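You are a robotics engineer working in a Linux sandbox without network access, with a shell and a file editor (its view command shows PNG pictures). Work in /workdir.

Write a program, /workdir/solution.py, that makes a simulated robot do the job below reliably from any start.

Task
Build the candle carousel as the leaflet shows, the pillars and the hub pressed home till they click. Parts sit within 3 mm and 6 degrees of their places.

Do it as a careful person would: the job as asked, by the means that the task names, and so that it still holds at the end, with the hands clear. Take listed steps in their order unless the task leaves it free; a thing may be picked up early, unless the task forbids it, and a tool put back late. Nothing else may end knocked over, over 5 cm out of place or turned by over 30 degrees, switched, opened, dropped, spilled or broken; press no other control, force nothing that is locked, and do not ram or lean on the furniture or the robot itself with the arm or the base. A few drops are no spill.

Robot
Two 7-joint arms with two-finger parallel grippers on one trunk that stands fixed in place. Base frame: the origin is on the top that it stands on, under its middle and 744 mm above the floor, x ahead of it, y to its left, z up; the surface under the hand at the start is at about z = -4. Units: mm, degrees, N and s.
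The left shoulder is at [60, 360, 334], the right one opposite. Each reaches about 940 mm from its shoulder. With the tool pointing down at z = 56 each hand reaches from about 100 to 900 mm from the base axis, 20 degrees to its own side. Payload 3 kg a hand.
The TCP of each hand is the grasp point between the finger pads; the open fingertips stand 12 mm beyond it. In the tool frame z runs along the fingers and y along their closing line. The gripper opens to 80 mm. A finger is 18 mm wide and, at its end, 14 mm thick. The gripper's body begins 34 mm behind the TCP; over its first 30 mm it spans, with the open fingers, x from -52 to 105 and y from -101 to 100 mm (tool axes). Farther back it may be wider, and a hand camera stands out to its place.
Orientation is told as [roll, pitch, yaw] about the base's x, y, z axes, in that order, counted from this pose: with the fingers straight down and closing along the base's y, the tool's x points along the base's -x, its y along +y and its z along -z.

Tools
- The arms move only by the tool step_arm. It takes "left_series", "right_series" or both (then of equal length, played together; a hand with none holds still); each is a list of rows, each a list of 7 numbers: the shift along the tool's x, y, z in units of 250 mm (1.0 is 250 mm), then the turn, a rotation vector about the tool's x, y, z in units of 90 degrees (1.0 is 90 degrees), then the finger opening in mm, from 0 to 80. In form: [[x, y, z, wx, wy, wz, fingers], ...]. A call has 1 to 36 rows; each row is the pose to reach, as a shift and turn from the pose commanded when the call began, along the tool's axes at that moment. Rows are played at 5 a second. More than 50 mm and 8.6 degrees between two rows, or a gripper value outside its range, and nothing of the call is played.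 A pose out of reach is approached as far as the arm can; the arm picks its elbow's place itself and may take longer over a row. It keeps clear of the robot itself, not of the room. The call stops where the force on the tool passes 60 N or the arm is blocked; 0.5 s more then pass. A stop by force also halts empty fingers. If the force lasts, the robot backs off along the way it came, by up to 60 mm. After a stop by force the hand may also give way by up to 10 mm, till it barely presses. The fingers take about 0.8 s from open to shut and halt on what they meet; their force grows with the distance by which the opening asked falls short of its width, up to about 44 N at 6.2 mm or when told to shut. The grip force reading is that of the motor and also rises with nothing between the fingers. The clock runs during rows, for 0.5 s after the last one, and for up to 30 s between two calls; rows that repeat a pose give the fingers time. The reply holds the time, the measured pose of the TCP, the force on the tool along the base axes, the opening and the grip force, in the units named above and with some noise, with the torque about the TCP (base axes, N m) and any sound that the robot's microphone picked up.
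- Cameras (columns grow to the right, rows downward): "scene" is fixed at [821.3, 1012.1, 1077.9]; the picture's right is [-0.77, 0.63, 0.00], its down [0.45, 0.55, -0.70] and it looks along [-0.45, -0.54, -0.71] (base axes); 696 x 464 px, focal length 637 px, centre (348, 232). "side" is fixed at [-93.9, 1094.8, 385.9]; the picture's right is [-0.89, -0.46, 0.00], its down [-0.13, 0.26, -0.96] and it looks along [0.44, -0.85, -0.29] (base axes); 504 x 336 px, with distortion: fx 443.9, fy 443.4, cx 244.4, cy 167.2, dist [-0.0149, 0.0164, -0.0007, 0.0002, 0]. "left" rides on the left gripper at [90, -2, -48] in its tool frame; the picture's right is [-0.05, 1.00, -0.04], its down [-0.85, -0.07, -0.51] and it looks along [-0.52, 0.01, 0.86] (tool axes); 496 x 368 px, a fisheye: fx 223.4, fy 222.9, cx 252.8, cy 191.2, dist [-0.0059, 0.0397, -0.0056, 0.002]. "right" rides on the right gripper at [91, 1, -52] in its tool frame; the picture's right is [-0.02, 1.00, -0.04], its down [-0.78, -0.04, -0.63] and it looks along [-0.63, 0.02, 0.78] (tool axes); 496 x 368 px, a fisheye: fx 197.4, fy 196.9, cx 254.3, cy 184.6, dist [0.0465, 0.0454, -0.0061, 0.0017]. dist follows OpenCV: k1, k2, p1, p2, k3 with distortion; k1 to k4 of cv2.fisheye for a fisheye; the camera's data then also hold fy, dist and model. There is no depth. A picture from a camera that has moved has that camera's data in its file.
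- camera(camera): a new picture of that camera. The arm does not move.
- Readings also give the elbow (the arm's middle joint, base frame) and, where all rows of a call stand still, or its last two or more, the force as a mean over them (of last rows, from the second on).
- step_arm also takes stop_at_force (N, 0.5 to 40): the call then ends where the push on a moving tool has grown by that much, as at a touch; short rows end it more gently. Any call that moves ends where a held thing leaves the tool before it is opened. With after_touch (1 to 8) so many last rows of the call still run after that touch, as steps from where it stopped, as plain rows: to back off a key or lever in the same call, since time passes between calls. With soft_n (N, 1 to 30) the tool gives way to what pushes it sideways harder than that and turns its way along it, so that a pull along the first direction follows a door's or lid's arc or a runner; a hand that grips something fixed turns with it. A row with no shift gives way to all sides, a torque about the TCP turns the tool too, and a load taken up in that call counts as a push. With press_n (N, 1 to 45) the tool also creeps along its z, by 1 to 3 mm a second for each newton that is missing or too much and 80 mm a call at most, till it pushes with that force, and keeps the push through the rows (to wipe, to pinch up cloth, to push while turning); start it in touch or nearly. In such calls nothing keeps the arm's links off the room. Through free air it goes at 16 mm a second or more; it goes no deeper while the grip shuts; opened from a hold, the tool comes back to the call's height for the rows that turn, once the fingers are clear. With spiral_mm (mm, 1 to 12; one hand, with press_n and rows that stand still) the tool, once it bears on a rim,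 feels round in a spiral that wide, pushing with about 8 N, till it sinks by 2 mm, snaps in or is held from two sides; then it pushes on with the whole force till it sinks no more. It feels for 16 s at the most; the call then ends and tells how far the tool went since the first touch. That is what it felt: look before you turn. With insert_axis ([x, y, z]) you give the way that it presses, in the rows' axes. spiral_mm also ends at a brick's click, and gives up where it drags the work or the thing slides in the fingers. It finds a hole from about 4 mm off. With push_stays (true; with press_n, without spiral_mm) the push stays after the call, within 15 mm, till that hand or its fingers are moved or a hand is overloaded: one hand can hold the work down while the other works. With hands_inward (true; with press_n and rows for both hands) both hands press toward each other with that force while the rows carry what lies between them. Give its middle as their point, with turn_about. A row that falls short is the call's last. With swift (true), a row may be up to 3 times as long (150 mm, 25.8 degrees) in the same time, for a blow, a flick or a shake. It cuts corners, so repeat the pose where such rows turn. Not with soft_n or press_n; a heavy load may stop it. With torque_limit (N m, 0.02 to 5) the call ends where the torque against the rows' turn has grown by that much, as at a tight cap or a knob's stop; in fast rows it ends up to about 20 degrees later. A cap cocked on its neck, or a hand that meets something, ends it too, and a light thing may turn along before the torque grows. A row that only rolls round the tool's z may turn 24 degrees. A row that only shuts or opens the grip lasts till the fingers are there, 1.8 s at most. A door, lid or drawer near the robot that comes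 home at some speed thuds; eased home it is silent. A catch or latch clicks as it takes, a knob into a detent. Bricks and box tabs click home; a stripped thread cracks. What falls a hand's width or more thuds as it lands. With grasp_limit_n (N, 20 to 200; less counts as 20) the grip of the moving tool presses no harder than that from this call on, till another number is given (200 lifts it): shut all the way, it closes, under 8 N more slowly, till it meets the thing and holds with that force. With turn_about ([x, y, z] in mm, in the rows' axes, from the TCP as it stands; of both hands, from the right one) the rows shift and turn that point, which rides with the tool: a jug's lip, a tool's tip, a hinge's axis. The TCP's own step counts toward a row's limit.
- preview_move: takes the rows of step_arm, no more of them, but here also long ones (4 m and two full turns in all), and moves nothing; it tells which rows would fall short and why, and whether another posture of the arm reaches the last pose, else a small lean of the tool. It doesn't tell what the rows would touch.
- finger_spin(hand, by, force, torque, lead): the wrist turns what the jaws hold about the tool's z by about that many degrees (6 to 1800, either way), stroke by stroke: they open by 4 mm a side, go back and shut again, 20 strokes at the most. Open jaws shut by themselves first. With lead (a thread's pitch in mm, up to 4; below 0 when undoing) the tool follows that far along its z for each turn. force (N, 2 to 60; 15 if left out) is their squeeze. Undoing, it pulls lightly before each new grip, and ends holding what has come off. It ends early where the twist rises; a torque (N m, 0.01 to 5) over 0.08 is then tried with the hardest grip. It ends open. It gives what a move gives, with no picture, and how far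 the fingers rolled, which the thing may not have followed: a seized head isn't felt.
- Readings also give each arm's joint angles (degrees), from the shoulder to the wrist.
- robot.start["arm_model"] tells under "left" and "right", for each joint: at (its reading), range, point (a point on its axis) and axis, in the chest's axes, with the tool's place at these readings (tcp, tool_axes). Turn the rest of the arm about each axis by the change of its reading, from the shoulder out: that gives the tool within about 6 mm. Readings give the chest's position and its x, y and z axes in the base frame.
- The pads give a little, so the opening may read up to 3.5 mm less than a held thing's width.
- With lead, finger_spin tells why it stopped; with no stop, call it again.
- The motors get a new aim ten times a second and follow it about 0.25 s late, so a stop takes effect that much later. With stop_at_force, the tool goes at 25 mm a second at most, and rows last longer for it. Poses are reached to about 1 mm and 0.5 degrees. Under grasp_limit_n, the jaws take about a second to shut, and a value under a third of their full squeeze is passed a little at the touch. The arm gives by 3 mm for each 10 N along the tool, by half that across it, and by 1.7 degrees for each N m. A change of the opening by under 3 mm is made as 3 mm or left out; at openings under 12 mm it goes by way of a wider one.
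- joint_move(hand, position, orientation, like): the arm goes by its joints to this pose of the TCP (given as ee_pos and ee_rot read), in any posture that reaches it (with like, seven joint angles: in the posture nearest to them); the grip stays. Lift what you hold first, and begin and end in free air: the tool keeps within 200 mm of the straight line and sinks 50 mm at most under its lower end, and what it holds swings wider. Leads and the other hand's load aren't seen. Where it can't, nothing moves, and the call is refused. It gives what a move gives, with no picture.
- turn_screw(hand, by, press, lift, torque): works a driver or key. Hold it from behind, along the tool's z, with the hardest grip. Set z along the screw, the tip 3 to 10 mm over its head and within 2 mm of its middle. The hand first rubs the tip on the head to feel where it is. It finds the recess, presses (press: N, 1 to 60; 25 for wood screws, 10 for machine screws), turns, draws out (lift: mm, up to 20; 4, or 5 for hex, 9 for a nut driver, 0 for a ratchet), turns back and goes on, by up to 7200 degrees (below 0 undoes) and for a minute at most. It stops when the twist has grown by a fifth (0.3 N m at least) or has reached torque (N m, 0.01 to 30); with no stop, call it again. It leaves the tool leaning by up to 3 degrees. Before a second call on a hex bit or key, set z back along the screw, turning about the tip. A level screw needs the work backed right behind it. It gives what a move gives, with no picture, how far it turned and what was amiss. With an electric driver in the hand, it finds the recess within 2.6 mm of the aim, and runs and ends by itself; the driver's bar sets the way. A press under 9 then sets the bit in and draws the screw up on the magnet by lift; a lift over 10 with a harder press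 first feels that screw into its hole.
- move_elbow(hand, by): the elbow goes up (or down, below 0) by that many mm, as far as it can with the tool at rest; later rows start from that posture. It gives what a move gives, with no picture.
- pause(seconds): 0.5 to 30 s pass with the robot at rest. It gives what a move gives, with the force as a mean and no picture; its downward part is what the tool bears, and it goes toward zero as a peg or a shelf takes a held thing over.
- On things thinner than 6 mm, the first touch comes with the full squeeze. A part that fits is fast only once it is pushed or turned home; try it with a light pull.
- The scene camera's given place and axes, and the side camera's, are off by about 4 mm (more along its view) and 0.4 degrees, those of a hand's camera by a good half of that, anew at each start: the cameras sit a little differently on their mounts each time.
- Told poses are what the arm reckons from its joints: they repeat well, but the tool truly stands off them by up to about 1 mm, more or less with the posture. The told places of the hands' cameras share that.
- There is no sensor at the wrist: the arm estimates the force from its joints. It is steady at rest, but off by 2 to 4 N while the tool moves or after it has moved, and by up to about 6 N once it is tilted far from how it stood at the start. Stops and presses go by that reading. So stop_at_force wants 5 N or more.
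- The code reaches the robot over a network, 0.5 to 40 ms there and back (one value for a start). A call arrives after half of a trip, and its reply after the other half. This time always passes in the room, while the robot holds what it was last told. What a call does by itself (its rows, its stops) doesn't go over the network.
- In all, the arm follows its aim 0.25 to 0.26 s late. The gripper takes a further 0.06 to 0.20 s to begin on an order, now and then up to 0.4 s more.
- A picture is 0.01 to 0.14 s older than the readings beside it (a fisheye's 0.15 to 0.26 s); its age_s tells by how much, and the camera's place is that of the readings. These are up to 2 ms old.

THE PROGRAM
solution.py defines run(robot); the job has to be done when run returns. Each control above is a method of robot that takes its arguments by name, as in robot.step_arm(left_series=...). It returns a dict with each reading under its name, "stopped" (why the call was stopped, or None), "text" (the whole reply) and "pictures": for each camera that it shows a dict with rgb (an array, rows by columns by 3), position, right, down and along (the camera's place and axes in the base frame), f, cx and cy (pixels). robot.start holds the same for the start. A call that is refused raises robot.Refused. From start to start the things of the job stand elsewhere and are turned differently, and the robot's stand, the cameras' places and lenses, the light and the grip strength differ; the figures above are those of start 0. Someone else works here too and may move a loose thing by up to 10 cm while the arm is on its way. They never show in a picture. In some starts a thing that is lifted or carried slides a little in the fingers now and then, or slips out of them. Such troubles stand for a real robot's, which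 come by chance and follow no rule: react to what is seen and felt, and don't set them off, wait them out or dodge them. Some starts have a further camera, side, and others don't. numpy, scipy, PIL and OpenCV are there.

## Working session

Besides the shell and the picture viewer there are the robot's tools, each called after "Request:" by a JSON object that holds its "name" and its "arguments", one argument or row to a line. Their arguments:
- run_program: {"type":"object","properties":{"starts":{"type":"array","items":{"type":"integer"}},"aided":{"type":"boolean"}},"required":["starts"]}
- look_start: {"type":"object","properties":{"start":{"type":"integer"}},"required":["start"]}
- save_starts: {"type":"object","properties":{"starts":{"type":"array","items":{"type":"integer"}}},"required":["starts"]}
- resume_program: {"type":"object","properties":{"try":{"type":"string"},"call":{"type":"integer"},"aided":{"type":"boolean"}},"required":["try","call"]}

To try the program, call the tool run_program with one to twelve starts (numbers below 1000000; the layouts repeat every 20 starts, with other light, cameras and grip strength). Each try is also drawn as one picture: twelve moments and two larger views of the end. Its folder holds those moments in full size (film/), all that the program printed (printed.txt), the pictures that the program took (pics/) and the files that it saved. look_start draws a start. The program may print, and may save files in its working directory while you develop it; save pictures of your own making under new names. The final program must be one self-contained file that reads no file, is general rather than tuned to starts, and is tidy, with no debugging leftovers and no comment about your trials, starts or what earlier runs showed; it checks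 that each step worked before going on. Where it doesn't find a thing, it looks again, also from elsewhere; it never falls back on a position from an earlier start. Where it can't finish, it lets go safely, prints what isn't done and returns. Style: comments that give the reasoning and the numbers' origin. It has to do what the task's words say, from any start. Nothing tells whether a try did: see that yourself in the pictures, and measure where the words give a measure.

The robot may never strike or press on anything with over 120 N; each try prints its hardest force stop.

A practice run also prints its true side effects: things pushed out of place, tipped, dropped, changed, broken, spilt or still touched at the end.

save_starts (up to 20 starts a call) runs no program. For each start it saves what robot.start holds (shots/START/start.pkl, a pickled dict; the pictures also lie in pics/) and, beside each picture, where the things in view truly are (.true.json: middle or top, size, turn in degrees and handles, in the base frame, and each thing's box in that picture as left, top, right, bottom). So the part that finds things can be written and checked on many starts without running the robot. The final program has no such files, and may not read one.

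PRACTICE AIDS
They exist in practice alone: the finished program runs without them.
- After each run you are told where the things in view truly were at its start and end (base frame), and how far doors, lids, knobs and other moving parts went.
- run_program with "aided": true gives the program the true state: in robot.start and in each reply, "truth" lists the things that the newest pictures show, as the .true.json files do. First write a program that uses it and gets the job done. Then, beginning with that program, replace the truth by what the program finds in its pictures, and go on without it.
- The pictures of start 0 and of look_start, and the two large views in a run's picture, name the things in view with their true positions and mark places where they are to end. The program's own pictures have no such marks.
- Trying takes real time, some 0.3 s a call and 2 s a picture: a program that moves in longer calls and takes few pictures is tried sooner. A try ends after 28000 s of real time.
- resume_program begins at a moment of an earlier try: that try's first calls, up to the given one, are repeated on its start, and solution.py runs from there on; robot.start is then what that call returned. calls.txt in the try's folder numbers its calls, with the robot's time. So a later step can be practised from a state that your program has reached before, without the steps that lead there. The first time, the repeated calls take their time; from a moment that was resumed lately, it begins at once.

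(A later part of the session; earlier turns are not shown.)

```bash
cd /workdir && cat src/g_world.py && cat dev/hooks.py
```

```text
# ---------------------------------------------------------------------------
# What is known of the table: every thing's pose, found in pictures
# ---------------------------------------------------------------------------
TRAY_FLOOR = 4.8  # above the table
RIM_TOP, RACK_TOP = 16.0, 27.0  # trays and racks aren't sought; only the fingers go lower than these
RACKED = ("spindle", "candle", "pillar", "vane")  # they stand in the holes of racks
THREADED = ("disc", "crown", "hub")  # they go over the spindle
RACK = Shape(rod("brown", 12, 0, RACK_TOP))  # what hides their feet
TALLEST = 240.0  # the spindle in its bearing; the leaflet is higher only far back
# How many there are of each. They are sought in this order: the bold ones explain their colours first.
COUNTS = {"base": 1, "leaflet": 1, "disc": 1, "crown": 1, "hub": 1, "vane": 6, "pillar": 3, "tree": 1, "candle": 3,
          "toadstool": 1, "bell": 1, "spindle": 1, "tray": 1}
FLAT = ("base", "leaflet", "tray")  # they stand on the table itself and are never lifted
# After this turn about its axis a thing looks the same. The others are round.
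PERIODS = {"base": 120, "crown": 120, "hub": 60, "disc": 360, "vane": 360, "leaflet": 360, "tray": 360, "block": 90}
TABLE = vec(360, 0, 0), (280, 780)  # middle and half sides of what the arms can reach
SEEN = 0.55  # things that are there agree with their outline by 0.7 or more, look-alikes by under 0.5


class Thing:
    """It lies loose (no parent), is held (an arm) or is mounted on another thing."""

    def __init__(self, kind, shape, T):
        self.kind, self.shape = kind, shape
        self.parent, self.local, self.seat = None, T, None
        self.lost = False  # it has left the pose that is kept here
        self.staged = False  # it has been put down once to be gripped anew
        self.doubts = 0  # how often it was taken for gone and found in its place

    @property
    def pose(self):
        return self.local if self.parent is None else self.parent.pose @ self.local

    @pose.setter
    def pose(self, T):
        self.local = T if self.parent is None else inverse(self.parent.pose) @ T

    @property
    def middle(self):
        return apply(self.pose, self.shape.middle)

    def attach(self, parent, seat=None):
        T = self.pose
        self.parent, self.seat = parent, seat
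        self.pose = T

    @property
    def is_lost(self):
        return self.lost or (isinstance(self.parent, Thing) and self.parent.is_lost)

    @property
    def skin(self):
        return apply(self.pose, self.shape.skin)


def nearest(views, point, count=3):
    shown = [view for view in views if view.shows(view.pixels(point))]
    return sorted(shown, key=lambda view: norm(view.eye - point))[:count]


def likeliest(sightings):
    return max(sightings, key=lambda seen: seen.agreement)


class World:
    def __init__(self):
        self.things = []
        self.table = -4.0  # as the task says; the base then tells it better
        self.surveyed = False
        self.failures = []  # tool poses at which something went wrong
        self.shapes = {}
        self.resize(0.96)

    @property
    def floor(self):
        """Up to this height there may be things that aren't known."""
        tops = [thing.skin[:, 2].max() if thing.parent else self.table + TRAY_FLOOR + thing.shape.skin[:, 2].max()
                for thing in self.things if thing.is_lost]
        return max([self.table + (TRAY_FLOOR if self.surveyed else TALLEST), *tops])

    def resize(self, scale):
        self.scale = scale
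        self.shapes.update({kind: Shape(solids, scale) for kind, solids in SOLIDS.items() if kind != "leaflet"})
        for thing in self.things:
            thing.shape = self.shapes[thing.kind]

    def all(self, kind):
        return [thing for thing in self.things if thing.kind == kind]

    def the(self, kind):
        if not self.all(kind):
            raise Failed(f"the {kind} was not found")
        return self.all(kind)[0]

    def resting(self, without=()):
        """The things whose places are known and that no hand holds."""
        return [thing for thing in self.things if thing not in without and not thing.is_lost
                and (thing.parent is None or isinstance(thing.parent, Thing))]

    def on_tray(self):
        """The loose parts that lie on the right tray."""
        tray = self.the("tray")
        return [thing for thing in self.resting() if thing.parent is None and thing.kind not in FLAT
                and tray.shape.distance(apply(inverse(tray.pose), [thing.middle]) * (1, 1, 0) + UP)[0] < 0]

    def solids(self, without=()):
        return [(thing.shape, thing.pose) for thing in self.resting(without)]

    def obstacles(self, without=()):
        """Balls (x, y, z, radius) that cover the things."""
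        balls = [np.zeros((0, 4))]
        steadied = any(crown.seat for crown in self.all("crown"))
        for thing in self.resting(without):
            points, radius = thing.shape.skin, 0
            if thing.kind == "leaflet":
                sheet = apply(SHEET, grid([0], range(-207, 208, 18), range(0, 300, 17)))
                points, radius = np.vstack([sheet, grid(range(0, 200, 18), (-207, 207), [0])]) * thing.shape.scale, 8
            elif thing.kind == "spindle" and thing.seat and not steadied:
                radius = 0.015 * points[:, 2]  # it wobbles in its bearing
            balls.append(np.c_[apply(thing.pose, points), np.zeros(len(points)) + radius])
        return np.vstack(balls)

    def stances(self, kind):
        """The poses, over the origin, in which this kind of thing is laid out."""
        foot = 0 if kind in FLAT else {"crown": 11, "vane": 13.2}.get(kind, TRAY_FLOOR)  # on rests, in a rack
        lean = {"spindle": 2.5, "vane": 2}.get(kind, 0)  # the play in their holes
        if kind in ("leaflet", "tray"):
            yaws = range(-40, 41, 4)
        elif kind in PERIODS:
            yaws = range(0, PERIODS[kind], 10 if kind in ("disc", "hub") else 6)
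        else:
            yaws = range(0, 360, 30) if lean else [0]
        return [pose(UP * (self.table + foot), turn(UP * yaw) @ turn((0, lean, 0))) for yaw in yaws]

    def tumbles(self, kind):
        """The poses, over the origin, in which it may lie after a fall: on the table, on something or across its edge."""
        shape, poses = self.shapes[kind], []
        rests = shape.rests
        if kind not in ("vane", "crown"):  # the others look the same however far they have rolled
            rests = {round(3 * down[2]): down for down in rests}.values()
        beds = [(0, ground) for ground in (3, 14, 26, 38)] + [(slope, 3) for slope in (-2, -1, 1, 2)]
        for down, (slope, ground) in product(rests, beds):
            axes = turn_onto(down + 1e-6, -UP)
            length = axes[:, 0 if kind == "vane" else 2]
            axes = turn(unit(np.cross(length + 1e-3, UP)) * slope * min(550 / shape.radius, 15)) @ axes
            T = pose((*-(axes @ shape.middle)[:2], self.table + ground - (shape.skin @ axes[2]).min()), axes)
            poses += [upright((0, 0, 0), yaw) @ T for yaw in range(0, 360, 6)]
        return poses

    def is_fallen(self, kind, T):
        return kind not in FLAT and (lean_of(T) > 7 or abs(T[2, 3] - self.stances(kind)[0][2, 3]) > 7)

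    def sight_loose(self, kind, views, guess, without=(), reach=5.0):
        shape = self.shapes[kind]
        middle = apply(guess, shape.middle)
        views = nearest(views, middle, 6 if kind == "leaflet" else 3) or views[-2:]
        lean, guesses = 3 if kind in ("spindle", "vane") else 0.5, [guess]
        doubt, others = (6, 6, 2, lean, lean, 10 * (kind in PERIODS)), self.solids(without)
        if kind == "crown" or self.is_fallen(kind, guess):  # the crown often lies askew on its rests
            doubt, reach = (6, 6, 6, 9, 9, doubt[5]), 1.6 * reach
        elif kind in RACKED:
            others.append((RACK, pose((*guess[:2, 3], self.table))))
            if kind == "spindle":
                guesses.append(best_lean(shape, views, apply(guess, RACK_TOP * UP), RACK_TOP, others))
        elif kind in ("leaflet", "tray"):
            doubt, reach = (15, 15, 0, 0, 0, 6), 3 * reach
        elif kind == "base":
            doubt = (6, 6, 3, 0, 0, 10)
        about = pose(middle, guess[:3, :3])
        return likeliest(Sighting([(shape, np.eye(4))], views, T, doubt, others, about, reach) for T in guesses)

    def is_free(self, shape, T):
        """Whether a shape can be at T without reaching into a known thing; the tray's holes aren't known."""
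        for other, place in self.solids(self.all("tray")) if shape is not self.shapes["tray"] else []:
            if norm(apply(place, other.middle) - apply(T, shape.middle)) < other.radius + shape.radius:
                for a, b, into in ((shape, other, inverse(place) @ T), (other, shape, inverse(T) @ place)):
                    if b.distance(apply(into, [point for point, _ in a.core])).min() < -1:
                        return False
        return True

    def search(self, kind, views, centre, span, count=1, fallen=False):
        """Up to count sightings, near centre, of things of this kind that aren't known yet."""
        shape, found, tried = self.shapes[kind], [], 0
        if kind == "spindle" and not fallen:
            return self.search_spindle(views, centre, span)
        for guess in likely_places(shape, views, self.tumbles(kind) if fallen else self.stances(kind), centre, span):
            if not self.is_free(shape, guess):
                continue
            if fallen or kind in SPOTS:  # their patches of colour place them only to a centimetre
                middle, doubt = apply(guess, shape.middle), (4, 4, 4, 6, 6, 6) if fallen else (6, 6, 0, 0, 0, 0)
                guess = hunt(shape, nearest(views, middle), guess, doubt, pose(middle), self.solids())
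            seen = self.sight_loose(kind, views, guess)
            if 0.3 < seen.agreement < 0.8:
                seen = self.sight_loose(kind, views, seen.pose)
            if kind == "disc" and seen.agreement > 0.3:  # only the colours of its spots tell these turns apart
                seen = likeliest(self.sight_loose(kind, views, seen.pose @ upright((0, 0, 0), yaw)) for yaw in (0, 120, 240))
            if seen.agreement > SEEN and self.is_free(shape, seen.pose):
                found.append(seen)
            found.sort(key=lambda seen: -seen.agreement)
            middles = [apply(seen.pose, shape.middle) for seen in found]
            found = [seen for k, seen in enumerate(found)
                     if all(norm(middles[k] - better) > (30 if kind == "vane" else 12) for better in middles[:k])]
            tried += 1
            if tried > (3 if kind in FLAT else 20) + count or sum(seen.agreement > 0.75 for seen in found) >= count:
                break
        return found[:count]

    def add_missing(self, views, kinds=COUNTS, least=SEEN):
        """Seeks all over the table what hasn't been found yet; tells whether all is known then."""
        for kind in kinds:
            missing = COUNTS[kind] - len(self.all(kind))
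            if missing:
                found = self.search_leaflet(views) if kind == "leaflet" else self.search(kind, views, *TABLE, missing)
                self.things += [Thing(kind, self.shapes[kind], seen.pose) for seen in found
                                if seen.agreement > least or kind in ("spindle", *FLAT)]
        return all(len(self.all(kind)) == COUNTS[kind] for kind in kinds)

    def search_spindle(self, views, centre, span):
        """Steel may be as grey as the table, so the spindle is sought where its block seems to be."""
        found = []
        for block in self.search("block", views, centre, span, 3):
            seen = self.sight_loose("spindle", views, block.pose)
            found += [(2 * block.agreement + seen.agreement, seen)] if seen.agreement > 0.35 else []
        return [max(found, key=lambda pair: pair[0])[1]] if found else []

    def search_leaflet(self, views):
        """It stands behind the base, and its size varies apart from that of the parts."""
        found = []
        for size in (0.97, 1.0, 1.03, 0.94, 1.06, 0.91, 1.09):
            self.shapes["leaflet"] = shape = Shape(SOLIDS["leaflet"], size)
            found += [(seen, shape) for seen in self.search("leaflet", views, self.the("base").middle + (330, 0, 0), 260)]
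            if any(seen.agreement > 0.8 for seen, _ in found):
                break
        if not found:
            return []
        seen, self.shapes["leaflet"] = max(found, key=lambda pair: pair[0].agreement)
        return [seen]

    def is_gone(self, thing, view):
        """Whether the view shows plainly that a thing is no longer where it was."""
        if norm(thing.middle - view.eye) > 420 or thing.doubts > 1 or thing.parent or thing.kind == "leaflet":
            return False
        line = Outline(view, thing.shape, thing.pose, self.solids([thing]) + view.load)
        if len(line.points) < max(15, 0.4 * line.whole):
            return False
        scores, count = line.scores(moved_copies(thing.pose, grid(range(-4, 5), range(-4, 5), [0])), count=50)
        return scores.max() < 0.3 * count

    def rack_has_risen(self, thing, start, before, after):
        """Whether a part that was lifted from start jams in its rack, whose picture then has moved with it."""
        top = grid(range(-40, 41, 2), range(-40, 41, 2), [RACK_TOP]) + (*start[:2, 3], self.table)
        free, looks = True, []
        for view, T, points in ((before, start, top), (after, thing.pose, top),
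                                (after, thing.pose, apply(thing.pose @ inverse(start), top))):
            free &= np.isinf(view.cast(thing.shape, T, points)[0]) & np.isinf(view.cast(view.hand, view.tool, points)[0])
            looks.append(View.sample(view.tint, view.pixels(points)))
        stayed, risen = (norm(look - looks[0])[free].sum() for look in looks[1:])
        self.ratio = risen / stayed, free.sum()  # DEV
        return risen < stayed

    def sight_mounted(self, thing, views):
        """The base, or a part on it, together with the parts that are fixed to that one."""
        fixed = [other for other in self.things if other.parent is thing
                 and (thing.kind in ("disc", "hub") or other.kind == "pillar")]
        members = [(thing.shape, np.eye(4))] + [(other.shape, other.local) for other in fixed]
        others = self.solids([thing, *fixed])
        if thing.kind == "base":
            return Sighting(members, views, thing.pose, (6, 6, 0.1, 0, 0, 5), others, reach=5)
        if thing.kind == "spindle":  # it leans in its bearing
            guesses = thing.pose, thing.seat.pose, best_lean(thing.shape, views, thing.seat.pose[:3, 3], 0, others)
            return likeliest(Sighting(members, views, T, (1, 1, 0.5, 2, 2, 0), others, reach=7) for T in guesses)
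        # The play in its seat is small, so each fit starts from the seat's middle.
        guess = pose(thing.seat.pose[:3, 3], thing.pose[:3, :3])
        doubt = (1.5, 1.5, 1, 2, 2, 6 * (thing.kind in PERIODS))
        seen = Sighting(members, views, guess, doubt, others, reach=5)
        if thing.kind in ("disc", "hub") and seen.agreement < 0.8:  # they spin freely, so every turn is tried
            def score(yaw):
                T = guess @ upright((0, 0, 0), yaw)
                found = [Outline(view, shape, T, others + view.load, 5, offset).scores(T[None], 4)
                         for shape, offset in members]
                return sum(score[0] for score, _ in found) / (3 + sum(count for _, count in found)) - abs(yaw) / 2000
            view = max(views, key=lambda view: sum(len(line.points) for line in seen.lines if line.view is view))
            spun = Sighting(members, views, guess @ upright((0, 0, 0), max(range(-180, 180, 6), key=score)),
                            doubt, others, reach=5)
            if spun.agreement > seen.agreement + 0.05:
                return spun
        return seen


# ======================= DEV HOOKS =======================
import pickle, sys, time, traceback, base64, zlib, io, os, builtins
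np.set_printoptions(suppress=True, precision=2, linewidth=200)
class Rec:
    def __init__(s, robot, n0=0):
        s.r=robot; s.start=robot.start; s.Refused=robot.Refused; s.log=[('start',None,robot.start)]; s.n=n0; s.clock=0; s.truth=robot.start.get('truth')
    def __getattr__(s, name):
        def f(**k):
            s.n+=1
            try: o=getattr(s.r,name)(**k)
            except s.Refused as e: s.log.append((name,k,str(e))); raise
            if name!='camera': o={a:b for a,b in o.items() if a not in('pictures','truth')}
            else: s.truth=o.get('truth'); o['pictures'][k['camera']]['n']=s.n
            s.clock=o.get('clock',s.clock); s.log.append((name,k,o))
            extra=[l for l in o['text'].split('\n') if l.startswith('heard')]
            if o.get('stopped') or extra: D('>>',name,o.get('stopped'),extra)
            return o
        return f
REC=None; SNAPS={}; SIGHTS=[]
def D(*a): builtins.print(f'[{REC.n} {REC.clock:.0f}s]',*a)
def print(*a): D('!!',*a)
def P(T): return f'{T[:3,3].round(1)} lean {lean_of(T):.1f} yaw {bearing(T[:3,0]):.1f}'
def wrapm(cls,name):
    def deco(f):
        old=getattr(cls,name); setattr(cls,name,lambda s,*a,**k:f(old,s,*a,**k))
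    return deco
TN={'carousel base':'base','spindle':'spindle','carousel disc':'disc','fir tree':'tree','toadstool':'toadstool','wooden bell':'bell','three-armed crown':'crown','vane':'vane','small red candle':'candle'}
def TR(thing):
    c=[t for t in REC.truth or [] if TN.get(t['name'])==thing.kind]
    if not c: return ''
    t=min(c,key=lambda t:norm(vec(*t['centre'])-thing.middle)); return f"| true mid-mine {(vec(*t['centre'])-thing.middle).round(1)} foot {t['foot_top_z'][0]} tilt {t['tilt']} yaw {t['yaw']}"
@wrapm(View,'__init__')
def _(old,s,camera,picture,opening): old(s,camera,picture,opening); s.n=picture.get('n')
@wrapm(Sighting,'__init__')
def _(old,s,members,views,guess,*a,**k):
    old(s,members,views,guess,*a,**k); s.views=views; Sighting.last=s
def keep(tag,S):
    if os.environ.get('REPLAY'): SIGHTS.append((REC.n,tag,S))
@wrapm(Builder,'sight')
def _(old,s,thing,views,*a,**k):
    T=thing.pose; S=None
    try: S=old(s,thing,views,*a,**k); return S
    finally:
        S=S or Sighting.last; keep(thing.kind,S)
        D('  sight',thing.kind,f'agr {S.agreement:.2f} n {S.count} d',(S.pose-T)[:3,3].round(1),'rot',turn_of(S.pose[:3,:3]@T[:3,:3].T).round(1),('in seat '+P(inverse(thing.seat.pose)@S.pose)) if thing.seat else '',TR(thing))
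@wrapm(Builder,'sits_right')
def _(old,s,thing,views,*a,**k):
    ok,S=old(s,thing,views,*a,**k); keep(thing.kind,S)
    D('  check' if ok else '!! check',thing.kind,f'agr {S.agreement:.2f} n {S.count}','in seat '+P(inverse(thing.seat.pose)@S.pose),TR(thing)); return ok,S
@wrapm(Builder,'sight_held')
def _(old,s,view,*a,**k):
    arm=s.arm; th=arm.held; T=th.local; S=None
    try: S=old(s,view,*a,**k); return S
    finally:
        S=S or Sighting.last; keep('held '+th.kind,S); L=inverse(view.tool)@S.pose; M=L@inverse(T)
        D('  held' if len(S.views)<2 else '!! side',th.kind,f'agr {S.agreement:.2f} n {S.count} tcp',M[:3,3].round(1),'rot',turn_of(M[:3,:3]).round(1),'foot',(L-T)[:3,3].round(1),'w',arm.width,TR(th))
@wrapm(Arm,'feel')
def _(old,s,goal,*a,**k):
    F=s.force; r=old(s,goal,*a,**k); D('  feel','miss',(s.pose-goal)[:3,3].round(1),'dF',(s.force-F).round(1)); return r
for nm in ('pick','place'):
    @wrapm(Builder,nm)
    def _(old,s,stand,grip,nm=nm):
        a=stand.arm; D(nm.upper(),(a.held or stand.subject).kind,a.name,stand.tool[:3,3].round(),f'yaw {wrap(bearing(stand.tool[:3,1])-90):.0f} tilt {np.degrees(np.arcsin(stand.tool[2,0])):.0f} cost {stand.cost:.1f} q',stand.posture.round(),f'cpu {time.process_time():.0f}')
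        r=old(s,stand,grip)
        if nm=='pick': D('  width',a.width,'exp',round(grip.width*s.world.scale,1))
        return r
@wrapm(Builder,'press')
def _(old,s,arm,*a):
    z=arm.pose[2,3]; n=len(REC.log); T=arm.pose
    try: return old(s,arm,*a)
    finally: D('  press',[(round(float(o[arm.name+'_ee_pos'][2]-z),1),round(o[arm.name+'_wrist_force'][2])) for _,_,o in REC.log[n-1:] if arm.name+'_ee_pos' in o],(arm.pose-T)[:3,3].round(1),arm.force)
@wrapm(Lookout,'adopt')
def _(old,s,T,size):
    old(s,T,size); D('  adopt',P(T),'scale',round(s.world.scale,4),[(inverse(a.camera.told)@a.camera.mount)[:3,3].round(1) for a in s.arms],TR(s.world.the('base')))
@wrapm(World,'search')
def _(old,s,kind,*a,**k):
    t=time.process_time(); r=old(s,kind,*a,**k); D('  search',kind,k,[(P(S.pose),round(float(S.agreement),2)) if s.surveyed else S.pose[:3,3].round().tolist() for S in r],f'{time.process_time()-t:.1f}s'); return r
@wrapm(World,'rack_has_risen')
def _(old,s,thing,*a):
    r=old(s,thing,*a); D('  rack',thing.kind,np.round(getattr(s,'ratio',0),2)); return r
class Pk(pickle.Pickler):
    def persistent_id(s,o):
        if isinstance(o,Rec): return 'REC'
        if isinstance(o,type) and globals().get(o.__name__) is o and o.__module__==Thing.__module__: return o.__name__
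class Un(pickle.Unpickler):
    def persistent_load(s,k):
        if k=='Source': Source.__new__.__defaults__=(None,)
        return globals()[k]
def snap(b):
    for a in b.arms: a._hands.clear()
    f=io.BytesIO(); Pk(f).dump(b); return zlib.compress(f.getvalue())
class Stop(BaseException): pass
@wrapm(Builder,'slide_tray')
def _(old,s,path,back):
    SNAPS[REC.n]=snap(s); D('SLIDE',P(s.world.the('tray').pose),[(T-s.world.the('tray').pose)[:2,3].round() for T in path]); return old(s,path,back)
@wrapm(Builder,'free_vanes')
def _(old,s,seats):
    SNAPS[REC.n]=snap(s)
    if seats[0].kind==STOP_AT: raise Stop()
    return old(s,seats)
@wrapm(Builder,'__init__')
def _(old,s,robot):
    global BUILDER
    BUILDER=s
    if not RESUME: return old(s,robot)
    s.__dict__=Un(io.BytesIO(zlib.decompress(base64.b64decode(RESUME[1])))).load().__dict__; Lookout.survey=lambda s:None
    upgrade(s)
def upgrade(s):
    w=s.world
    for o,d in [(s,dict(tray_way_back=None)),(w,dict(failures=[]))]+[(a,dict(known_width=a.width,barred=np.zeros((0,4)))) for a in s.arms]+[(t.shape,dict(scale=1)) for t in w.things]:
        for k,v in d.items(): o.__dict__.setdefault(k,v)
    w.resize(w.scale)
    if s.source:
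        for g in [SIDE_GRIP,*sum(FOOT_GRIPS.values(),[])]:
            if repr(g)==repr(s.source.grip): s.source=s.source._replace(grip=g)
    if not w.all('tray'):
        v=min((t for t in w.all('vane') if t.parent is None),key=lambda t:t.pose[0,3]); yaw=bearing(v.pose[:3,0])+90
        w.things.append(Thing('tray',w.shapes['tray'],upright(vec(*v.pose[:2,3],w.table)+polar(125*w.scale,yaw),yaw)))
real_run=run
def run(robot):
    global REC
    REC=Rec(robot,RESUME[0] if RESUME else 0)
    try: real_run(REC); D('RETURNED')
    except Stop: D('STOPPED')
    except Exception: builtins.print(traceback.format_exc()[-1200:])
    if not os.environ.get('REPLAY'):
        pickle.dump(REC.log,open('log.pkl','wb')); pickle.dump(SNAPS,open('snaps.pkl','wb')); builtins.print(' '*3000)
```

```bash
cd /workdir && python3 dev/build.py
```

```text
2476 lines
```

Request:
{"name": "run_program", "arguments": {
  "starts": [7,21,25,30,31,32,33,34,35,36,37,38],
  "aided": true
}}

```text
start 7: the program ran to its end; ended at 792 s after 565 calls; force stops 0; side effects: none; picture: runs/042_start7/film.png
truly, at the start (base frame, mm): carousel base middle [397.0, -70.0, 21.0], turned -80.0 degrees; spindle middle [419.0, 125.0, 105.0], turned -101.0 degrees; carousel disc middle [225.0, 180.0, 20.0], turned -114.0 degrees; fir tree middle [287.0, 284.0, 33.0], turned 80.0 degrees; toadstool middle [203.0, 252.0, 26.0], turned -99.0 degrees; wooden bell middle [236.0, 333.0, 27.0], turned 6.0 degrees; three-armed crown middle [398.0, -365.0, 25.0], turned 114.0 degrees; vane middle [224.0, -525.0, 27.0], turned -97.0 degrees; vane middle [271.0, -531.0, 27.0], turned -97.0 degrees; vane middle [318.0, -537.0, 27.0], turned -97.0 degrees; vane middle [364.0, -542.0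, 27.0], turned -97.0 degrees; vane middle [411.0, -548.0, 27.0], turned -97.0 degrees; vane middle [458.0, -554.0, 27.0], turned -97.0 degrees; small red candle middle [353.0, 275.0, 38.0], turned 106.0 degrees; small red candle middle [345.0, 230.0, 38.0], turned -170.0 degrees; small red candle middle [336.0, 186.0, 38.0], turned 95.0 degrees
truly, at the end (base frame, mm): carousel base middle [397.0, -70.0, 21.0], turned -81.0 degrees; spindle middle [396.0, -73.0, 121.0], turned -123.0 degrees; carousel disc middle [396.0, -71.0, 64.0], turned 28.0 degrees; fir tree middle [412.0, -101.0, 82.0], turned 102.0 degrees; toadstool middle [414.0, -44.0, 77.0], turned -59.0 degrees; wooden bell middle [363.0, -71.0, 77.0], turned 175.0 degrees; three-armed crown middle [398.0, -365.0, 25.0], turned 114.0 degrees; vane middle [224.0, -525.0, 27.0], turned -97.0 degrees; vane middle [271.0, -531.0, 27.0], turned -97.0 degrees; vane middle [318.0, -537.0, 27.0], turned -97.0 degrees; vane middle [364.0, -542.0, 27.0], turned -97.0 degrees; vane middle [411.0, -548.0, 27.0], turned -97.0 degrees; vane middle [458.0, -554.0, 27.0], turned -97.0 degrees; small red candle middle [322.0, -82.0, 54.0], turned 65.0 degrees; small red candle middle [444.0, -128.0, 54.0], turned -99.0 degrees; small red candle middle [424.0, 1.0, 54.0], turned -162.0 degrees

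start 21: the program ran to its end; ended at 440 s after 295 calls; force stops 0; side effects: cc tray left was pushed out of place; picture: runs/042_start21/film.png
truly, at the start (base frame, mm): carousel base middle [349.0, 31.0, 19.0], turned -66.0 degrees; spindle middle [457.0, 291.0, 104.0], turned -97.0 degrees; carousel disc middle [264.0, 338.0, 18.0], turned 39.0 degrees; fir tree middle [228.0, 449.0, 31.0], turned 107.0 degrees; toadstool middle [274.0, 480.0, 24.0], turned 171.0 degrees; wooden bell middle [250.0, 515.0, 25.0], turned -97.0 degrees; three-armed crown middle [386.0, -227.0, 23.0], turned -99.0 degrees; vane middle [189.0, -323.0, 25.0], turned -99.0 degrees; vane middle [236.0, -330.0, 25.0], turned -99.0 degrees; vane middle [283.0, -337.0, 25.0], turned -99.0 degrees; vane middle [330.0, -344.0, 25.0], turned -99.0 degrees; vane middle [377.0, -351.0, 25.0], turned -99.0 degrees; vane middle [424.0, -359.0, 25.0], turned -99.0 degrees; small red candle middle [380.0, 440.0, 36.0], turned -65.0 degrees; small red candle middle [349.0, 406.0, 36.0], turned -52.0 degrees; small red candle middle [357.0, 325.0, 36.0], turned 5.0 degrees
truly, at the end (base frame, mm): carousel base middle [349.0, 31.0, 19.0], turned -66.0 degrees; spindle middle [407.0, 351.0, 104.0], turned -117.0 degrees; carousel disc middle [220.0, 404.0, 18.0], turned 33.0 degrees; fir tree middle [159.0, 398.0, 11.0], turned -172.0 degrees; toadstool middle [123.0, 95.0, 9.0], turned -165.0 degrees; wooden bell middle [168.0, 456.0, 12.0], turned 22.0 degrees; three-armed crown middle [386.0, -227.0, 23.0], turned -99.0 degrees; vane middle [189.0, -323.0, 25.0], turned -99.0 degrees; vane middle [236.0, -330.0, 25.0], turned -99.0 degrees; vane middle [283.0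, -337.0, 25.0], turned -99.0 degrees; vane middle [330.0, -344.0, 25.0], turned -99.0 degrees; vane middle [377.0, -351.0, 25.0], turned -99.0 degrees; vane middle [424.0, -359.0, 25.0], turned -99.0 degrees; small red candle middle [348.0, 509.0, 36.0], turned -75.0 degrees; small red candle middle [284.0, 378.0, 8.0], turned -179.0 degrees; small red candle middle [363.0, 359.0, 8.0], turned 126.0 degrees

start 25: the program ran to its end; ended at 1232 s after 1031 calls; force stops 0; side effects: none; picture: runs/042_start25/film.png
truly, at the start (base frame, mm): carousel base middle [355.0, -36.0, 16.0], turned -109.0 degrees; spindle middle [470.0, 148.0, 101.0], turned -96.0 degrees; carousel disc middle [282.0, 203.0, 15.0], turned 4.0 degrees; fir tree middle [327.0, 305.0, 28.0], turned 1.0 degrees; toadstool middle [251.0, 288.0, 22.0], turned -153.0 degrees; wooden bell middle [244.0, 371.0, 23.0], turned -140.0 degrees; three-armed crown middle [403.0, -296.0, 20.0], turned -96.0 degrees; vane middle [199.0, -390.0, 23.0], turned -103.0 degrees; vane middle [245.0, -401.0, 23.0], turned -103.0 degrees; vane middle [291.0, -411.0, 23.0], turned -103.0 degrees; vane middle [337.0, -422.0, 23.0], turned -103.0 degrees; vane middle [383.0, -433.0, 23.0], turned -103.0 degrees; vane middle [428.0, -444.0, 23.0], turned -103.0 degrees; small red candle middle [395.0, 294.0, 34.0], turned 71.0 degrees; small red candle middle [390.0, 249.0, 34.0], turned 83.0 degrees; small red candle middle [374.0, 177.0, 34.0], turned 5.0 degrees
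truly, at the end (base frame, mm): carousel base middle [288.0, -18.0, 16.0], turned -109.0 degrees; spindle middle [287.0, -17.0, 117.0], turned -131.0 degrees; carousel disc middle [287.0, -17.0, 60.0], turned 19.0 degrees; fir tree middle [298.0, -48.0, 79.0], turned -58.0 degrees; toadstool middle [309.0, 8.0, 72.0], turned -26.0 degrees; wooden bell middle [255.0, -10.0, 73.0], turned 32.0 degrees; three-armed crown middle [284.0, 0.0, 184.0], turned 101.0 degrees; vane middle [327.0, -62.0, 241.0], turned -48.0 degrees; vane middle [245.0, 28.0, 240.0], turned 132.0 degrees; vane middle [346.0, -4.0, 241.0], turned 12.0 degrees; vane middle [305.0, 41.0, 241.0], turned 72.0 degrees; vane middle [268.0, -75.0, 240.0], turned -108.0 degrees; vane middle [226.0, -30.0, 240.0], turned -168.0 degrees; small red candle middle [217.0, 7.0, 50.0], turned -8.0 degrees; small red candle middle [303.0, -92.0, 50.0], turned 86.0 degrees; small red candle middle [345.0, 32.0, 50.0], turned 33.0 degrees

start 30: the program ran to its end; ended at 1127 s after 985 calls; force stops 0; side effects: none; picture: runs/042_start30/film.png
truly, at the start (base frame, mm): carousel base middle [304.0, 3.0, 22.0], turned -102.0 degrees; spindle middle [503.0, 184.0, 105.0], turned -91.0 degrees; carousel disc middle [291.0, 208.0, 21.0], turned -113.0 degrees; fir tree middle [261.0, 391.0, 34.0], turned -72.0 degrees; toadstool middle [252.0, 279.0, 27.0], turned -51.0 degrees; wooden bell middle [308.0, 352.0, 28.0], turned 100.0 degrees; three-armed crown middle [369.0, -236.0, 25.0], turned 66.0 degrees; vane middle [222.0, -424.0, 28.0], turned -82.0 degrees; vane middle [269.0, -418.0, 28.0], turned -82.0 degrees; vane middle [315.0, -411.0, 28.0], turned -82.0 degrees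; vane middle [361.0, -405.0, 28.0], turned -82.0 degrees; vane middle [408.0, -399.0, 28.0], turned -82.0 degrees; vane middle [454.0, -393.0, 28.0], turned -82.0 degrees; small red candle middle [412.0, 322.0, 39.0], turned -91.0 degrees; small red candle middle [412.0, 277.0, 39.0], turned -1.0 degrees; small red candle middle [401.0, 207.0, 39.0], turned 121.0 degrees
truly, at the end (base frame, mm): carousel base middle [304.0, 3.0, 22.0], turned -102.0 degrees; spindle middle [305.0, 4.0, 121.0], turned -125.0 degrees; carousel disc middle [304.0, 4.0, 65.0], turned -104.0 degrees; fir tree middle [273.0, 12.0, 84.0], turned 103.0 degrees; toadstool middle [314.0, -27.0, 77.0], turned -45.0 degrees; wooden bell middle [327.0, 28.0, 78.0], turned 118.0 degrees; three-armed crown middle [299.0, 20.0, 188.0], turned 108.0 degrees; vane middle [260.0, 44.0, 244.0], turned 139.0 degrees; vane middle [294.0, -56.0, 245.0], turned -101.0 degrees; vane middle [352.0, -36.0, 244.0], turned -41.0 degrees; vane middle [317.0, 64.0, 244.0], turned 79.0 degrees; vane middle [248.0, -16.0, 245.0], turned -161.0 degrees; vane middle [363.0, 24.0, 244.0], turned 19.0 degrees; small red candle middle [231.0, 19.0, 55.0], turned -30.0 degrees; small red candle middle [328.0, -68.0, 55.0], turned 11.0 degrees; small red candle middle [355.0, 59.0, 55.0], turned 1.0 degrees

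start 31: the program ran to its end; ended at 1167 s after 969 calls; force stops 0; side effects: none; picture: runs/042_start31/film.png
truly, at the start (base frame, mm): carousel base middle [292.0, 6.0, 19.0], turned -56.0 degrees; spindle middle [448.0, 229.0, 103.0], turned -84.0 degrees; carousel disc middle [238.0, 236.0, 18.0], turned 77.0 degrees; fir tree middle [194.0, 299.0, 31.0], turned 100.0 degrees; toadstool middle [242.0, 348.0, 25.0], turned 46.0 degrees; wooden bell middle [210.0, 407.0, 26.0], turned 171.0 degrees; three-armed crown middle [462.0, -297.0, 22.0], turned 91.0 degrees; vane middle [266.0, -424.0, 25.0], turned -92.0 degrees; vane middle [313.0, -426.0, 25.0], turned -92.0 degrees; vane middle [360.0, -428.0, 25.0], turned -92.0 degrees; vane middle [407.0, -430.0, 25.0], turned -92.0 degrees; vane middle [453.0, -432.0, 25.0], turned -92.0 degrees; vane middle [500.0, -433.0, 25.0], turned -92.0 degrees; small red candle middle [345.0, 350.0, 37.0], turned 69.0 degrees; small red candle middle [350.0, 305.0, 37.0], turned -65.0 degrees; small red candle middle [354.0, 261.0, 37.0], turned -138.0 degrees
truly, at the end (base frame, mm): carousel base middle [291.0, 7.0, 19.0], turned -56.0 degrees; spindle middle [292.0, 7.0, 119.0], turned -126.0 degrees; carousel disc middle [291.0, 7.0, 62.0], turned 57.0 degrees; fir tree middle [319.0, -11.0, 81.0], turned 57.0 degrees; toadstool middle [293.0, 40.0, 74.0], turned 134.0 degrees; wooden bell middle [262.0, -8.0, 76.0], turned -66.0 degrees; three-armed crown middle [276.0, 15.0, 185.0], turned 154.0 degrees; vane middle [232.0, 6.0, 242.0], turned -178.0 degrees; vane middle [324.0, -43.0, 242.0], turned -58.0 degrees; vane middle [264.0, -45.0, 242.0], turned -118.0 degrees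; vane middle [260.0, 59.0, 241.0], turned 122.0 degrees; vane middle [321.0, 61.0, 241.0], turned 62.0 degrees; vane middle [353.0, 10.0, 241.0], turned 2.0 degrees; small red candle middle [229.0, -35.0, 52.0], turned -89.0 degrees; small red candle middle [287.0, 81.0, 52.0], turned 162.0 degrees; small red candle middle [358.0, -27.0, 52.0], turned -114.0 degrees

start 32: the program ran to its end; ended at 1192 s after 1009 calls; force stops 0; side effects: none; picture: runs/042_start32/film.png
truly, at the start (base frame, mm): carousel base middle [340.0, -46.0, 14.0], turned -105.0 degrees; spindle middle [455.0, 209.0, 97.0], turned -92.0 degrees; carousel disc middle [268.0, 227.0, 13.0], turned 75.0 degrees; fir tree middle [216.0, 346.0, 26.0], turned -178.0 degrees; toadstool middle [272.0, 355.0, 19.0], turned 136.0 degrees; wooden bell middle [236.0, 411.0, 20.0], turned -92.0 degrees; three-armed crown middle [373.0, -224.0, 9.0], turned -168.0 degrees; vane middle [274.0, -478.0, 20.0], turned -76.0 degrees; vane middle [320.0, -467.0, 20.0], turned -76.0 degrees; vane middle [365.0, -456.0, 20.0], turned -76.0 degrees; vane middle [410.0, -445.0, 20.0], turned -76.0 degrees; vane middle [455.0, -434.0, 20.0], turned -76.0 degrees; vane middle [500.0, -422.0, 20.0], turned -76.0 degrees; small red candle middle [369.0, 348.0, 31.0], turned -92.0 degrees; small red candle middle [367.0, 303.0, 31.0], turned -179.0 degrees; small red candle middle [365.0, 259.0, 31.0], turned -164.0 degrees
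truly, at the end (base frame, mm): carousel base middle [339.0, -46.0, 14.0], turned -105.0 degrees; spindle middle [340.0, -46.0, 113.0], turned -124.0 degrees; carousel disc middle [339.0, -47.0, 56.0], turned 23.0 degrees; fir tree middle [352.0, -77.0, 75.0], turned 68.0 degrees; toadstool middle [359.0, -21.0, 68.0], turned 153.0 degrees; wooden bell middle [307.0, -43.0, 70.0], turned -1.0 degrees; three-armed crown middle [328.0, -58.0, 179.0], turned -135.0 degrees; vane middle [329.0, -105.0, 235.0], turned -101.0 degrees; vane middle [284.0, -65.0, 235.0], turned -161.0 degrees; vane middle [386.0, -85.0, 235.0], turned -41.0 degrees; vane middle [352.0, 13.0, 234.0], turned 79.0 degrees; vane middle [398.0, -26.0, 234.0], turned 19.0 degrees; vane middle [295.0, -6.0, 235.0], turned 139.0 degrees; small red candle middle [267.0, -28.0, 47.0], turned 171.0 degrees; small red candle middle [359.0, -118.0, 47.0], turned -113.0 degrees; small red candle middle [392.0, 6.0, 47.0], turned -60.0 degrees

start 33: the program ran to its end; ended at 1365 s after 1160 calls; force stops 0; side effects: none; picture: runs/042_start33/film.png
truly, at the start (base frame, mm): carousel base middle [367.0, -132.0, 19.0], turned -113.0 degrees; spindle middle [423.0, 56.0, 104.0], turned -78.0 degrees; carousel disc middle [235.0, 46.0, 18.0], turned 117.0 degrees; fir tree middle [173.0, 127.0, 31.0], turned 102.0 degrees; toadstool middle [209.0, 152.0, 24.0], turned 52.0 degrees; wooden bell middle [175.0, 182.0, 25.0], turned 57.0 degrees; three-armed crown middle [446.0, -398.0, 23.0], turned -78.0 degrees; vane middle [293.0, -557.0, 25.0], turned -78.0 degrees; vane middle [340.0, -548.0, 25.0], turned -78.0 degrees; vane middle [387.0, -538.0, 25.0], turned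 -78.0 degrees; vane middle [434.0, -528.0, 25.0], turned -78.0 degrees; vane middle [480.0, -519.0, 25.0], turned -78.0 degrees; vane middle [527.0, -509.0, 25.0], turned -78.0 degrees; small red candle middle [307.0, 174.0, 36.0], turned -61.0 degrees; small red candle middle [293.0, 135.0, 36.0], turned -26.0 degrees; small red candle middle [300.0, 96.0, 36.0], turned 157.0 degrees
truly, at the end (base frame, mm): carousel base middle [367.0, -132.0, 19.0], turned -113.0 degrees; spindle middle [368.0, -132.0, 120.0], turned -97.0 degrees; carousel disc middle [367.0, -132.0, 62.0], turned 127.0 degrees; fir tree middle [394.0, -111.0, 81.0], turned 120.0 degrees; toadstool middle [336.0, -118.0, 75.0], turned -120.0 degrees; wooden bell middle [371.0, -165.0, 76.0], turned -43.0 degrees; three-armed crown middle [366.0, -114.0, 188.0], turned 97.0 degrees; vane middle [308.0, -142.0, 246.0], turned -171.0 degrees; vane middle [391.0, -75.0, 246.0], turned 69.0 degrees; vane middle [346.0, -190.0, 246.0], turned -111.0 degrees; vane middle [430.0, -123.0, 245.0], turned 9.0 degrees; vane middle [330.0, -84.0, 246.0], turned 129.0 degrees; vane middle [407.0, -181.0, 245.0], turned -51.0 degrees; small red candle middle [296.0, -102.0, 52.0], turned -95.0 degrees; small red candle middle [377.0, -208.0, 52.0], turned -14.0 degrees; small red candle middle [428.0, -86.0, 53.0], turned 135.0 degrees

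start 34: the program ran to its end; ended at 1085 s after 946 calls; force stops 0; side effects: none; picture: runs/042_start34/film.png
truly, at the start (base frame, mm): carousel base middle [349.0, -38.0, 13.0], turned -86.0 degrees; spindle middle [510.0, 225.0, 96.0], turned -77.0 degrees; carousel disc middle [294.0, 220.0, 12.0], turned -123.0 degrees; fir tree middle [286.0, 343.0, 25.0], turned 160.0 degrees; toadstool middle [242.0, 274.0, 19.0], turned -125.0 degrees; wooden bell middle [226.0, 366.0, 19.0], turned -66.0 degrees; three-armed crown middle [426.0, -322.0, 15.0], turned -19.0 degrees; vane middle [246.0, -479.0, 19.0], turned -88.0 degrees; vane middle [292.0, -478.0, 19.0], turned -88.0 degrees; vane middle [339.0, -477.0, 19.0], turned -88.0 degrees; vane middle [386.0, -476.0, 19.0], turned -88.0 degrees; vane middle [432.0, -474.0, 19.0], turned -88.0 degrees; vane middle [479.0, -473.0, 19.0], turned -88.0 degrees; small red candle middle [390.0, 337.0, 30.0], turned 175.0 degrees; small red candle middle [400.0, 293.0, 30.0], turned 170.0 degrees; small red candle middle [410.0, 250.0, 30.0], turned 176.0 degrees
truly, at the end (base frame, mm): carousel base middle [350.0, -37.0, 13.0], turned -87.0 degrees; spindle middle [350.0, -37.0, 112.0], turned -114.0 degrees; carousel disc middle [350.0, -37.0, 56.0], turned 147.0 degrees; fir tree middle [368.0, -10.0, 74.0], turned -77.0 degrees; toadstool middle [318.0, -35.0, 68.0], turned 136.0 degrees; wooden bell middle [365.0, -67.0, 69.0], turned -100.0 degrees; three-armed crown middle [341.0, -22.0, 179.0], turned 123.0 degrees; vane middle [301.0, -69.0, 235.0], turned -147.0 degrees; vane middle [354.0, -96.0, 235.0], turned -87.0 degrees; vane middle [297.0, -9.0, 235.0], turned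 153.0 degrees; vane middle [402.0, -3.0, 234.0], turned 33.0 degrees; vane middle [348.0, 24.0, 234.0], turned 93.0 degrees; vane middle [405.0, -63.0, 234.0], turned -27.0 degrees; small red candle middle [383.0, 31.0, 46.0], turned 24.0 degrees; small red candle middle [391.0, -100.0, 46.0], turned -129.0 degrees; small red candle middle [275.0, -42.0, 46.0], turned 91.0 degrees

start 35: the program ran to its end; ended at 1131 s after 958 calls; force stops 0; side effects: none; picture: runs/042_start35/film.png
truly, at the start (base frame, mm): carousel base middle [385.0, -126.0, 15.0], turned -84.0 degrees; spindle middle [459.0, 130.0, 104.0], turned -81.0 degrees; carousel disc middle [269.0, 118.0, 14.0], turned 146.0 degrees; fir tree middle [243.0, 257.0, 28.0], turned -55.0 degrees; toadstool middle [180.0, 206.0, 21.0], turned -123.0 degrees; wooden bell middle [199.0, 282.0, 22.0], turned 157.0 degrees; three-armed crown middle [438.0, -361.0, 19.0], turned 49.0 degrees; vane middle [269.0, -537.0, 22.0], turned -86.0 degrees; vane middle [319.0, -533.0, 22.0], turned -86.0 degrees; vane middle [368.0, -530.0, 22.0], turned -86.0 degrees; vane middle [417.0, -526.0, 22.0], turned -86.0 degrees; vane middle [467.0, -523.0, 22.0], turned -86.0 degrees; vane middle [516.0, -519.0, 22.0], turned -86.0 degrees; small red candle middle [345.0, 258.0, 34.0], turned -114.0 degrees; small red candle middle [353.0, 211.0, 34.0], turned -98.0 degrees; small red candle middle [368.0, 136.0, 34.0], turned -129.0 degrees
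truly, at the end (base frame, mm): carousel base middle [385.0, -126.0, 15.0], turned -84.0 degrees; spindle middle [386.0, -126.0, 121.0], turned -100.0 degrees; carousel disc middle [385.0, -126.0, 61.0], turned 145.0 degrees; fir tree middle [405.0, -98.0, 80.0], turned 71.0 degrees; toadstool middle [351.0, -122.0, 74.0], turned 22.0 degrees; wooden bell middle [399.0, -157.0, 75.0], turned -166.0 degrees; three-armed crown middle [375.0, -111.0, 191.0], turned 126.0 degrees; vane middle [328.0, -100.0, 251.0], turned 156.0 degrees; vane middle [394.0, -189.0, 251.0], turned -84.0 degrees; vane middle [445.0, -151.0, 250.0], turned -24.0 degrees; vane middle [438.0, -87.0, 250.0], turned 36.0 degrees; vane middle [379.0, -62.0, 250.0], turned 97.0 degrees; vane middle [335.0, -164.0, 251.0], turned -144.0 degrees; small red candle middle [431.0, -190.0, 51.0], turned 1.0 degrees; small red candle middle [418.0, -54.0, 51.0], turned 99.0 degrees; small red candle middle [306.0, -134.0, 51.0], turned 142.0 degrees

start 36: the program ran to its end; ended at 124 s after 84 calls; force stops 0; side effects: none; picture: runs/042_start36/film.png
truly, at the start (base frame, mm): carousel base middle [335.0, 9.0, 15.0], turned -46.0 degrees; spindle middle [461.0, 193.0, 98.0], turned -90.0 degrees; carousel disc middle [282.0, 206.0, 14.0], turned -155.0 degrees; fir tree middle [233.0, 290.0, 27.0], turned 131.0 degrees; toadstool middle [249.0, 386.0, 20.0], turned 55.0 degrees; wooden bell middle [272.0, 321.0, 21.0], turned 64.0 degrees; three-armed crown middle [412.0, -260.0, 19.0], turned 56.0 degrees; vane middle [269.0, -436.0, 21.0], turned -85.0 degrees; vane middle [316.0, -432.0, 21.0], turned -85.0 degrees; vane middle [362.0, -429.0, 21.0], turned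 -85.0 degrees; vane middle [409.0, -425.0, 21.0], turned -85.0 degrees; vane middle [455.0, -421.0, 21.0], turned -85.0 degrees; vane middle [501.0, -417.0, 21.0], turned -85.0 degrees; small red candle middle [370.0, 330.0, 32.0], turned -30.0 degrees; small red candle middle [349.0, 290.0, 32.0], turned -95.0 degrees; small red candle middle [347.0, 230.0, 32.0], turned 18.0 degrees
truly, at the end (base frame, mm): carousel base middle [335.0, 9.0, 15.0], turned -46.0 degrees; spindle middle [461.0, 193.0, 98.0], turned -90.0 degrees; carousel disc middle [282.0, 206.0, 14.0], turned -155.0 degrees; fir tree middle [233.0, 290.0, 27.0], turned 131.0 degrees; toadstool middle [249.0, 386.0, 20.0], turned 55.0 degrees; wooden bell middle [272.0, 321.0, 21.0], turned 64.0 degrees; three-armed crown middle [412.0, -260.0, 19.0], turned 56.0 degrees; vane middle [269.0, -436.0, 21.0], turned -85.0 degrees; vane middle [316.0, -432.0, 21.0], turned -85.0 degrees; vane middle [362.0, -429.0, 21.0], turned -85.0 degrees; vane middle [409.0, -425.0, 21.0], turned -85.0 degrees; vane middle [455.0, -421.0, 21.0], turned -85.0 degrees; vane middle [501.0, -417.0, 21.0], turned -85.0 degrees; small red candle middle [370.0, 330.0, 32.0], turned -30.0 degrees; small red candle middle [349.0, 290.0, 32.0], turned -95.0 degrees; small red candle middle [347.0, 230.0, 32.0], turned 18.0 degrees

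start 37: the program ran to its end; ended at 1109 s after 949 calls; force stops 0; side effects: none; picture: runs/042_start37/film.png
truly, at the start (base frame, mm): carousel base middle [368.0, 20.0, 16.0], turned -91.0 degrees; spindle middle [475.0, 227.0, 100.0], turned -83.0 degrees; carousel disc middle [277.0, 235.0, 15.0], turned -30.0 degrees; fir tree middle [220.0, 295.0, 28.0], turned 29.0 degrees; toadstool middle [269.0, 364.0, 22.0], turned 59.0 degrees; wooden bell middle [209.0, 395.0, 23.0], turned 80.0 degrees; three-armed crown middle [443.0, -241.0, 19.0], turned -70.0 degrees; vane middle [272.0, -460.0, 22.0], turned -81.0 degrees; vane middle [318.0, -453.0, 22.0], turned -81.0 degrees; vane middle [365.0, -446.0, 22.0], turned -81.0 degrees; vane middle [411.0, -439.0, 22.0], turned -81.0 degrees; vane middle [458.0, -432.0, 22.0], turned -81.0 degrees; vane middle [504.0, -425.0, 22.0], turned -81.0 degrees; small red candle middle [367.0, 353.0, 33.0], turned 19.0 degrees; small red candle middle [372.0, 308.0, 33.0], turned 132.0 degrees; small red candle middle [377.0, 263.0, 33.0], turned -94.0 degrees
truly, at the end (base frame, mm): carousel base middle [367.0, 19.0, 16.0], turned -90.0 degrees; spindle middle [367.0, 19.0, 116.0], turned -114.0 degrees; carousel disc middle [368.0, 18.0, 59.0], turned 149.0 degrees; fir tree middle [384.0, 47.0, 78.0], turned 160.0 degrees; toadstool middle [334.0, 19.0, 72.0], turned -80.0 degrees; wooden bell middle [383.0, -10.0, 72.0], turned 9.0 degrees; three-armed crown middle [385.0, 19.0, 183.0], turned 0.0 degrees; vane middle [315.0, 50.0, 240.0], turned 150.0 degrees; vane middle [368.0, -41.0, 240.0], turned -90.0 degrees; vane middle [421.0, -11.0, 239.0], turned -30.0 degrees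; vane middle [315.0, -11.0, 240.0], turned -150.0 degrees; vane middle [368.0, 80.0, 239.0], turned 90.0 degrees; vane middle [421.0, 50.0, 239.0], turned 30.0 degrees; small red candle middle [405.0, 84.0, 49.0], turned 175.0 degrees; small red candle middle [292.0, 18.0, 49.0], turned 71.0 degrees; small red candle middle [405.0, -47.0, 49.0], turned -58.0 degrees

start 38: the program ran to its end; ended at 1154 s after 977 calls; force stops 0; side effects: none; picture: runs/042_start38/film.png
truly, at the start (base frame, mm): carousel base middle [367.0, -129.0, 15.0], turned -102.0 degrees; spindle middle [431.0, 104.0, 103.0], turned -89.0 degrees; carousel disc middle [220.0, 137.0, 14.0], turned -45.0 degrees; fir tree middle [243.0, 257.0, 28.0], turned -89.0 degrees; toadstool middle [195.0, 221.0, 21.0], turned 113.0 degrees; wooden bell middle [176.0, 298.0, 22.0], turned 34.0 degrees; three-armed crown middle [419.0, -408.0, 19.0], turned 83.0 degrees; vane middle [214.0, -549.0, 21.0], turned -90.0 degrees; vane middle [263.0, -549.0, 21.0], turned -90.0 degrees; vane middle [312.0, -549.0, 21.0], turned -90.0 degrees; vane middle [361.0, -548.0, 21.0], turned -90.0 degrees; vane middle [410.0, -548.0, 21.0], turned -90.0 degrees; vane middle [460.0, -547.0, 21.0], turned -90.0 degrees; small red candle middle [331.0, 245.0, 33.0], turned 163.0 degrees; small red candle middle [332.0, 198.0, 33.0], turned -61.0 degrees; small red candle middle [334.0, 151.0, 33.0], turned -145.0 degrees
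truly, at the end (base frame, mm): carousel base middle [367.0, -129.0, 15.0], turned -102.0 degrees; spindle middle [367.0, -128.0, 120.0], turned -106.0 degrees; carousel disc middle [367.0, -129.0, 60.0], turned 139.0 degrees; fir tree middle [390.0, -103.0, 79.0], turned -28.0 degrees; toadstool middle [333.0, -122.0, 73.0], turned -24.0 degrees; wooden bell middle [378.0, -161.0, 74.0], turned -31.0 degrees; three-armed crown middle [385.0, -132.0, 189.0], turned -12.0 degrees; vane middle [355.0, -190.0, 249.0], turned -102.0 degrees; vane middle [307.0, -148.0, 249.0], turned -162.0 degrees; vane middle [320.0, -86.0, 249.0], turned 138.0 degrees; vane middle [415.0, -170.0, 248.0], turned -42.0 degrees; vane middle [428.0, -108.0, 248.0], turned 18.0 degrees; vane middle [381.0, -66.0, 248.0], turned 78.0 degrees; small red candle middle [391.0, -204.0, 50.0], turned -101.0 degrees; small red candle middle [420.0, -71.0, 50.0], turned 95.0 degrees; small red candle middle [290.0, -113.0, 50.0], turned 129.0 degrees
```

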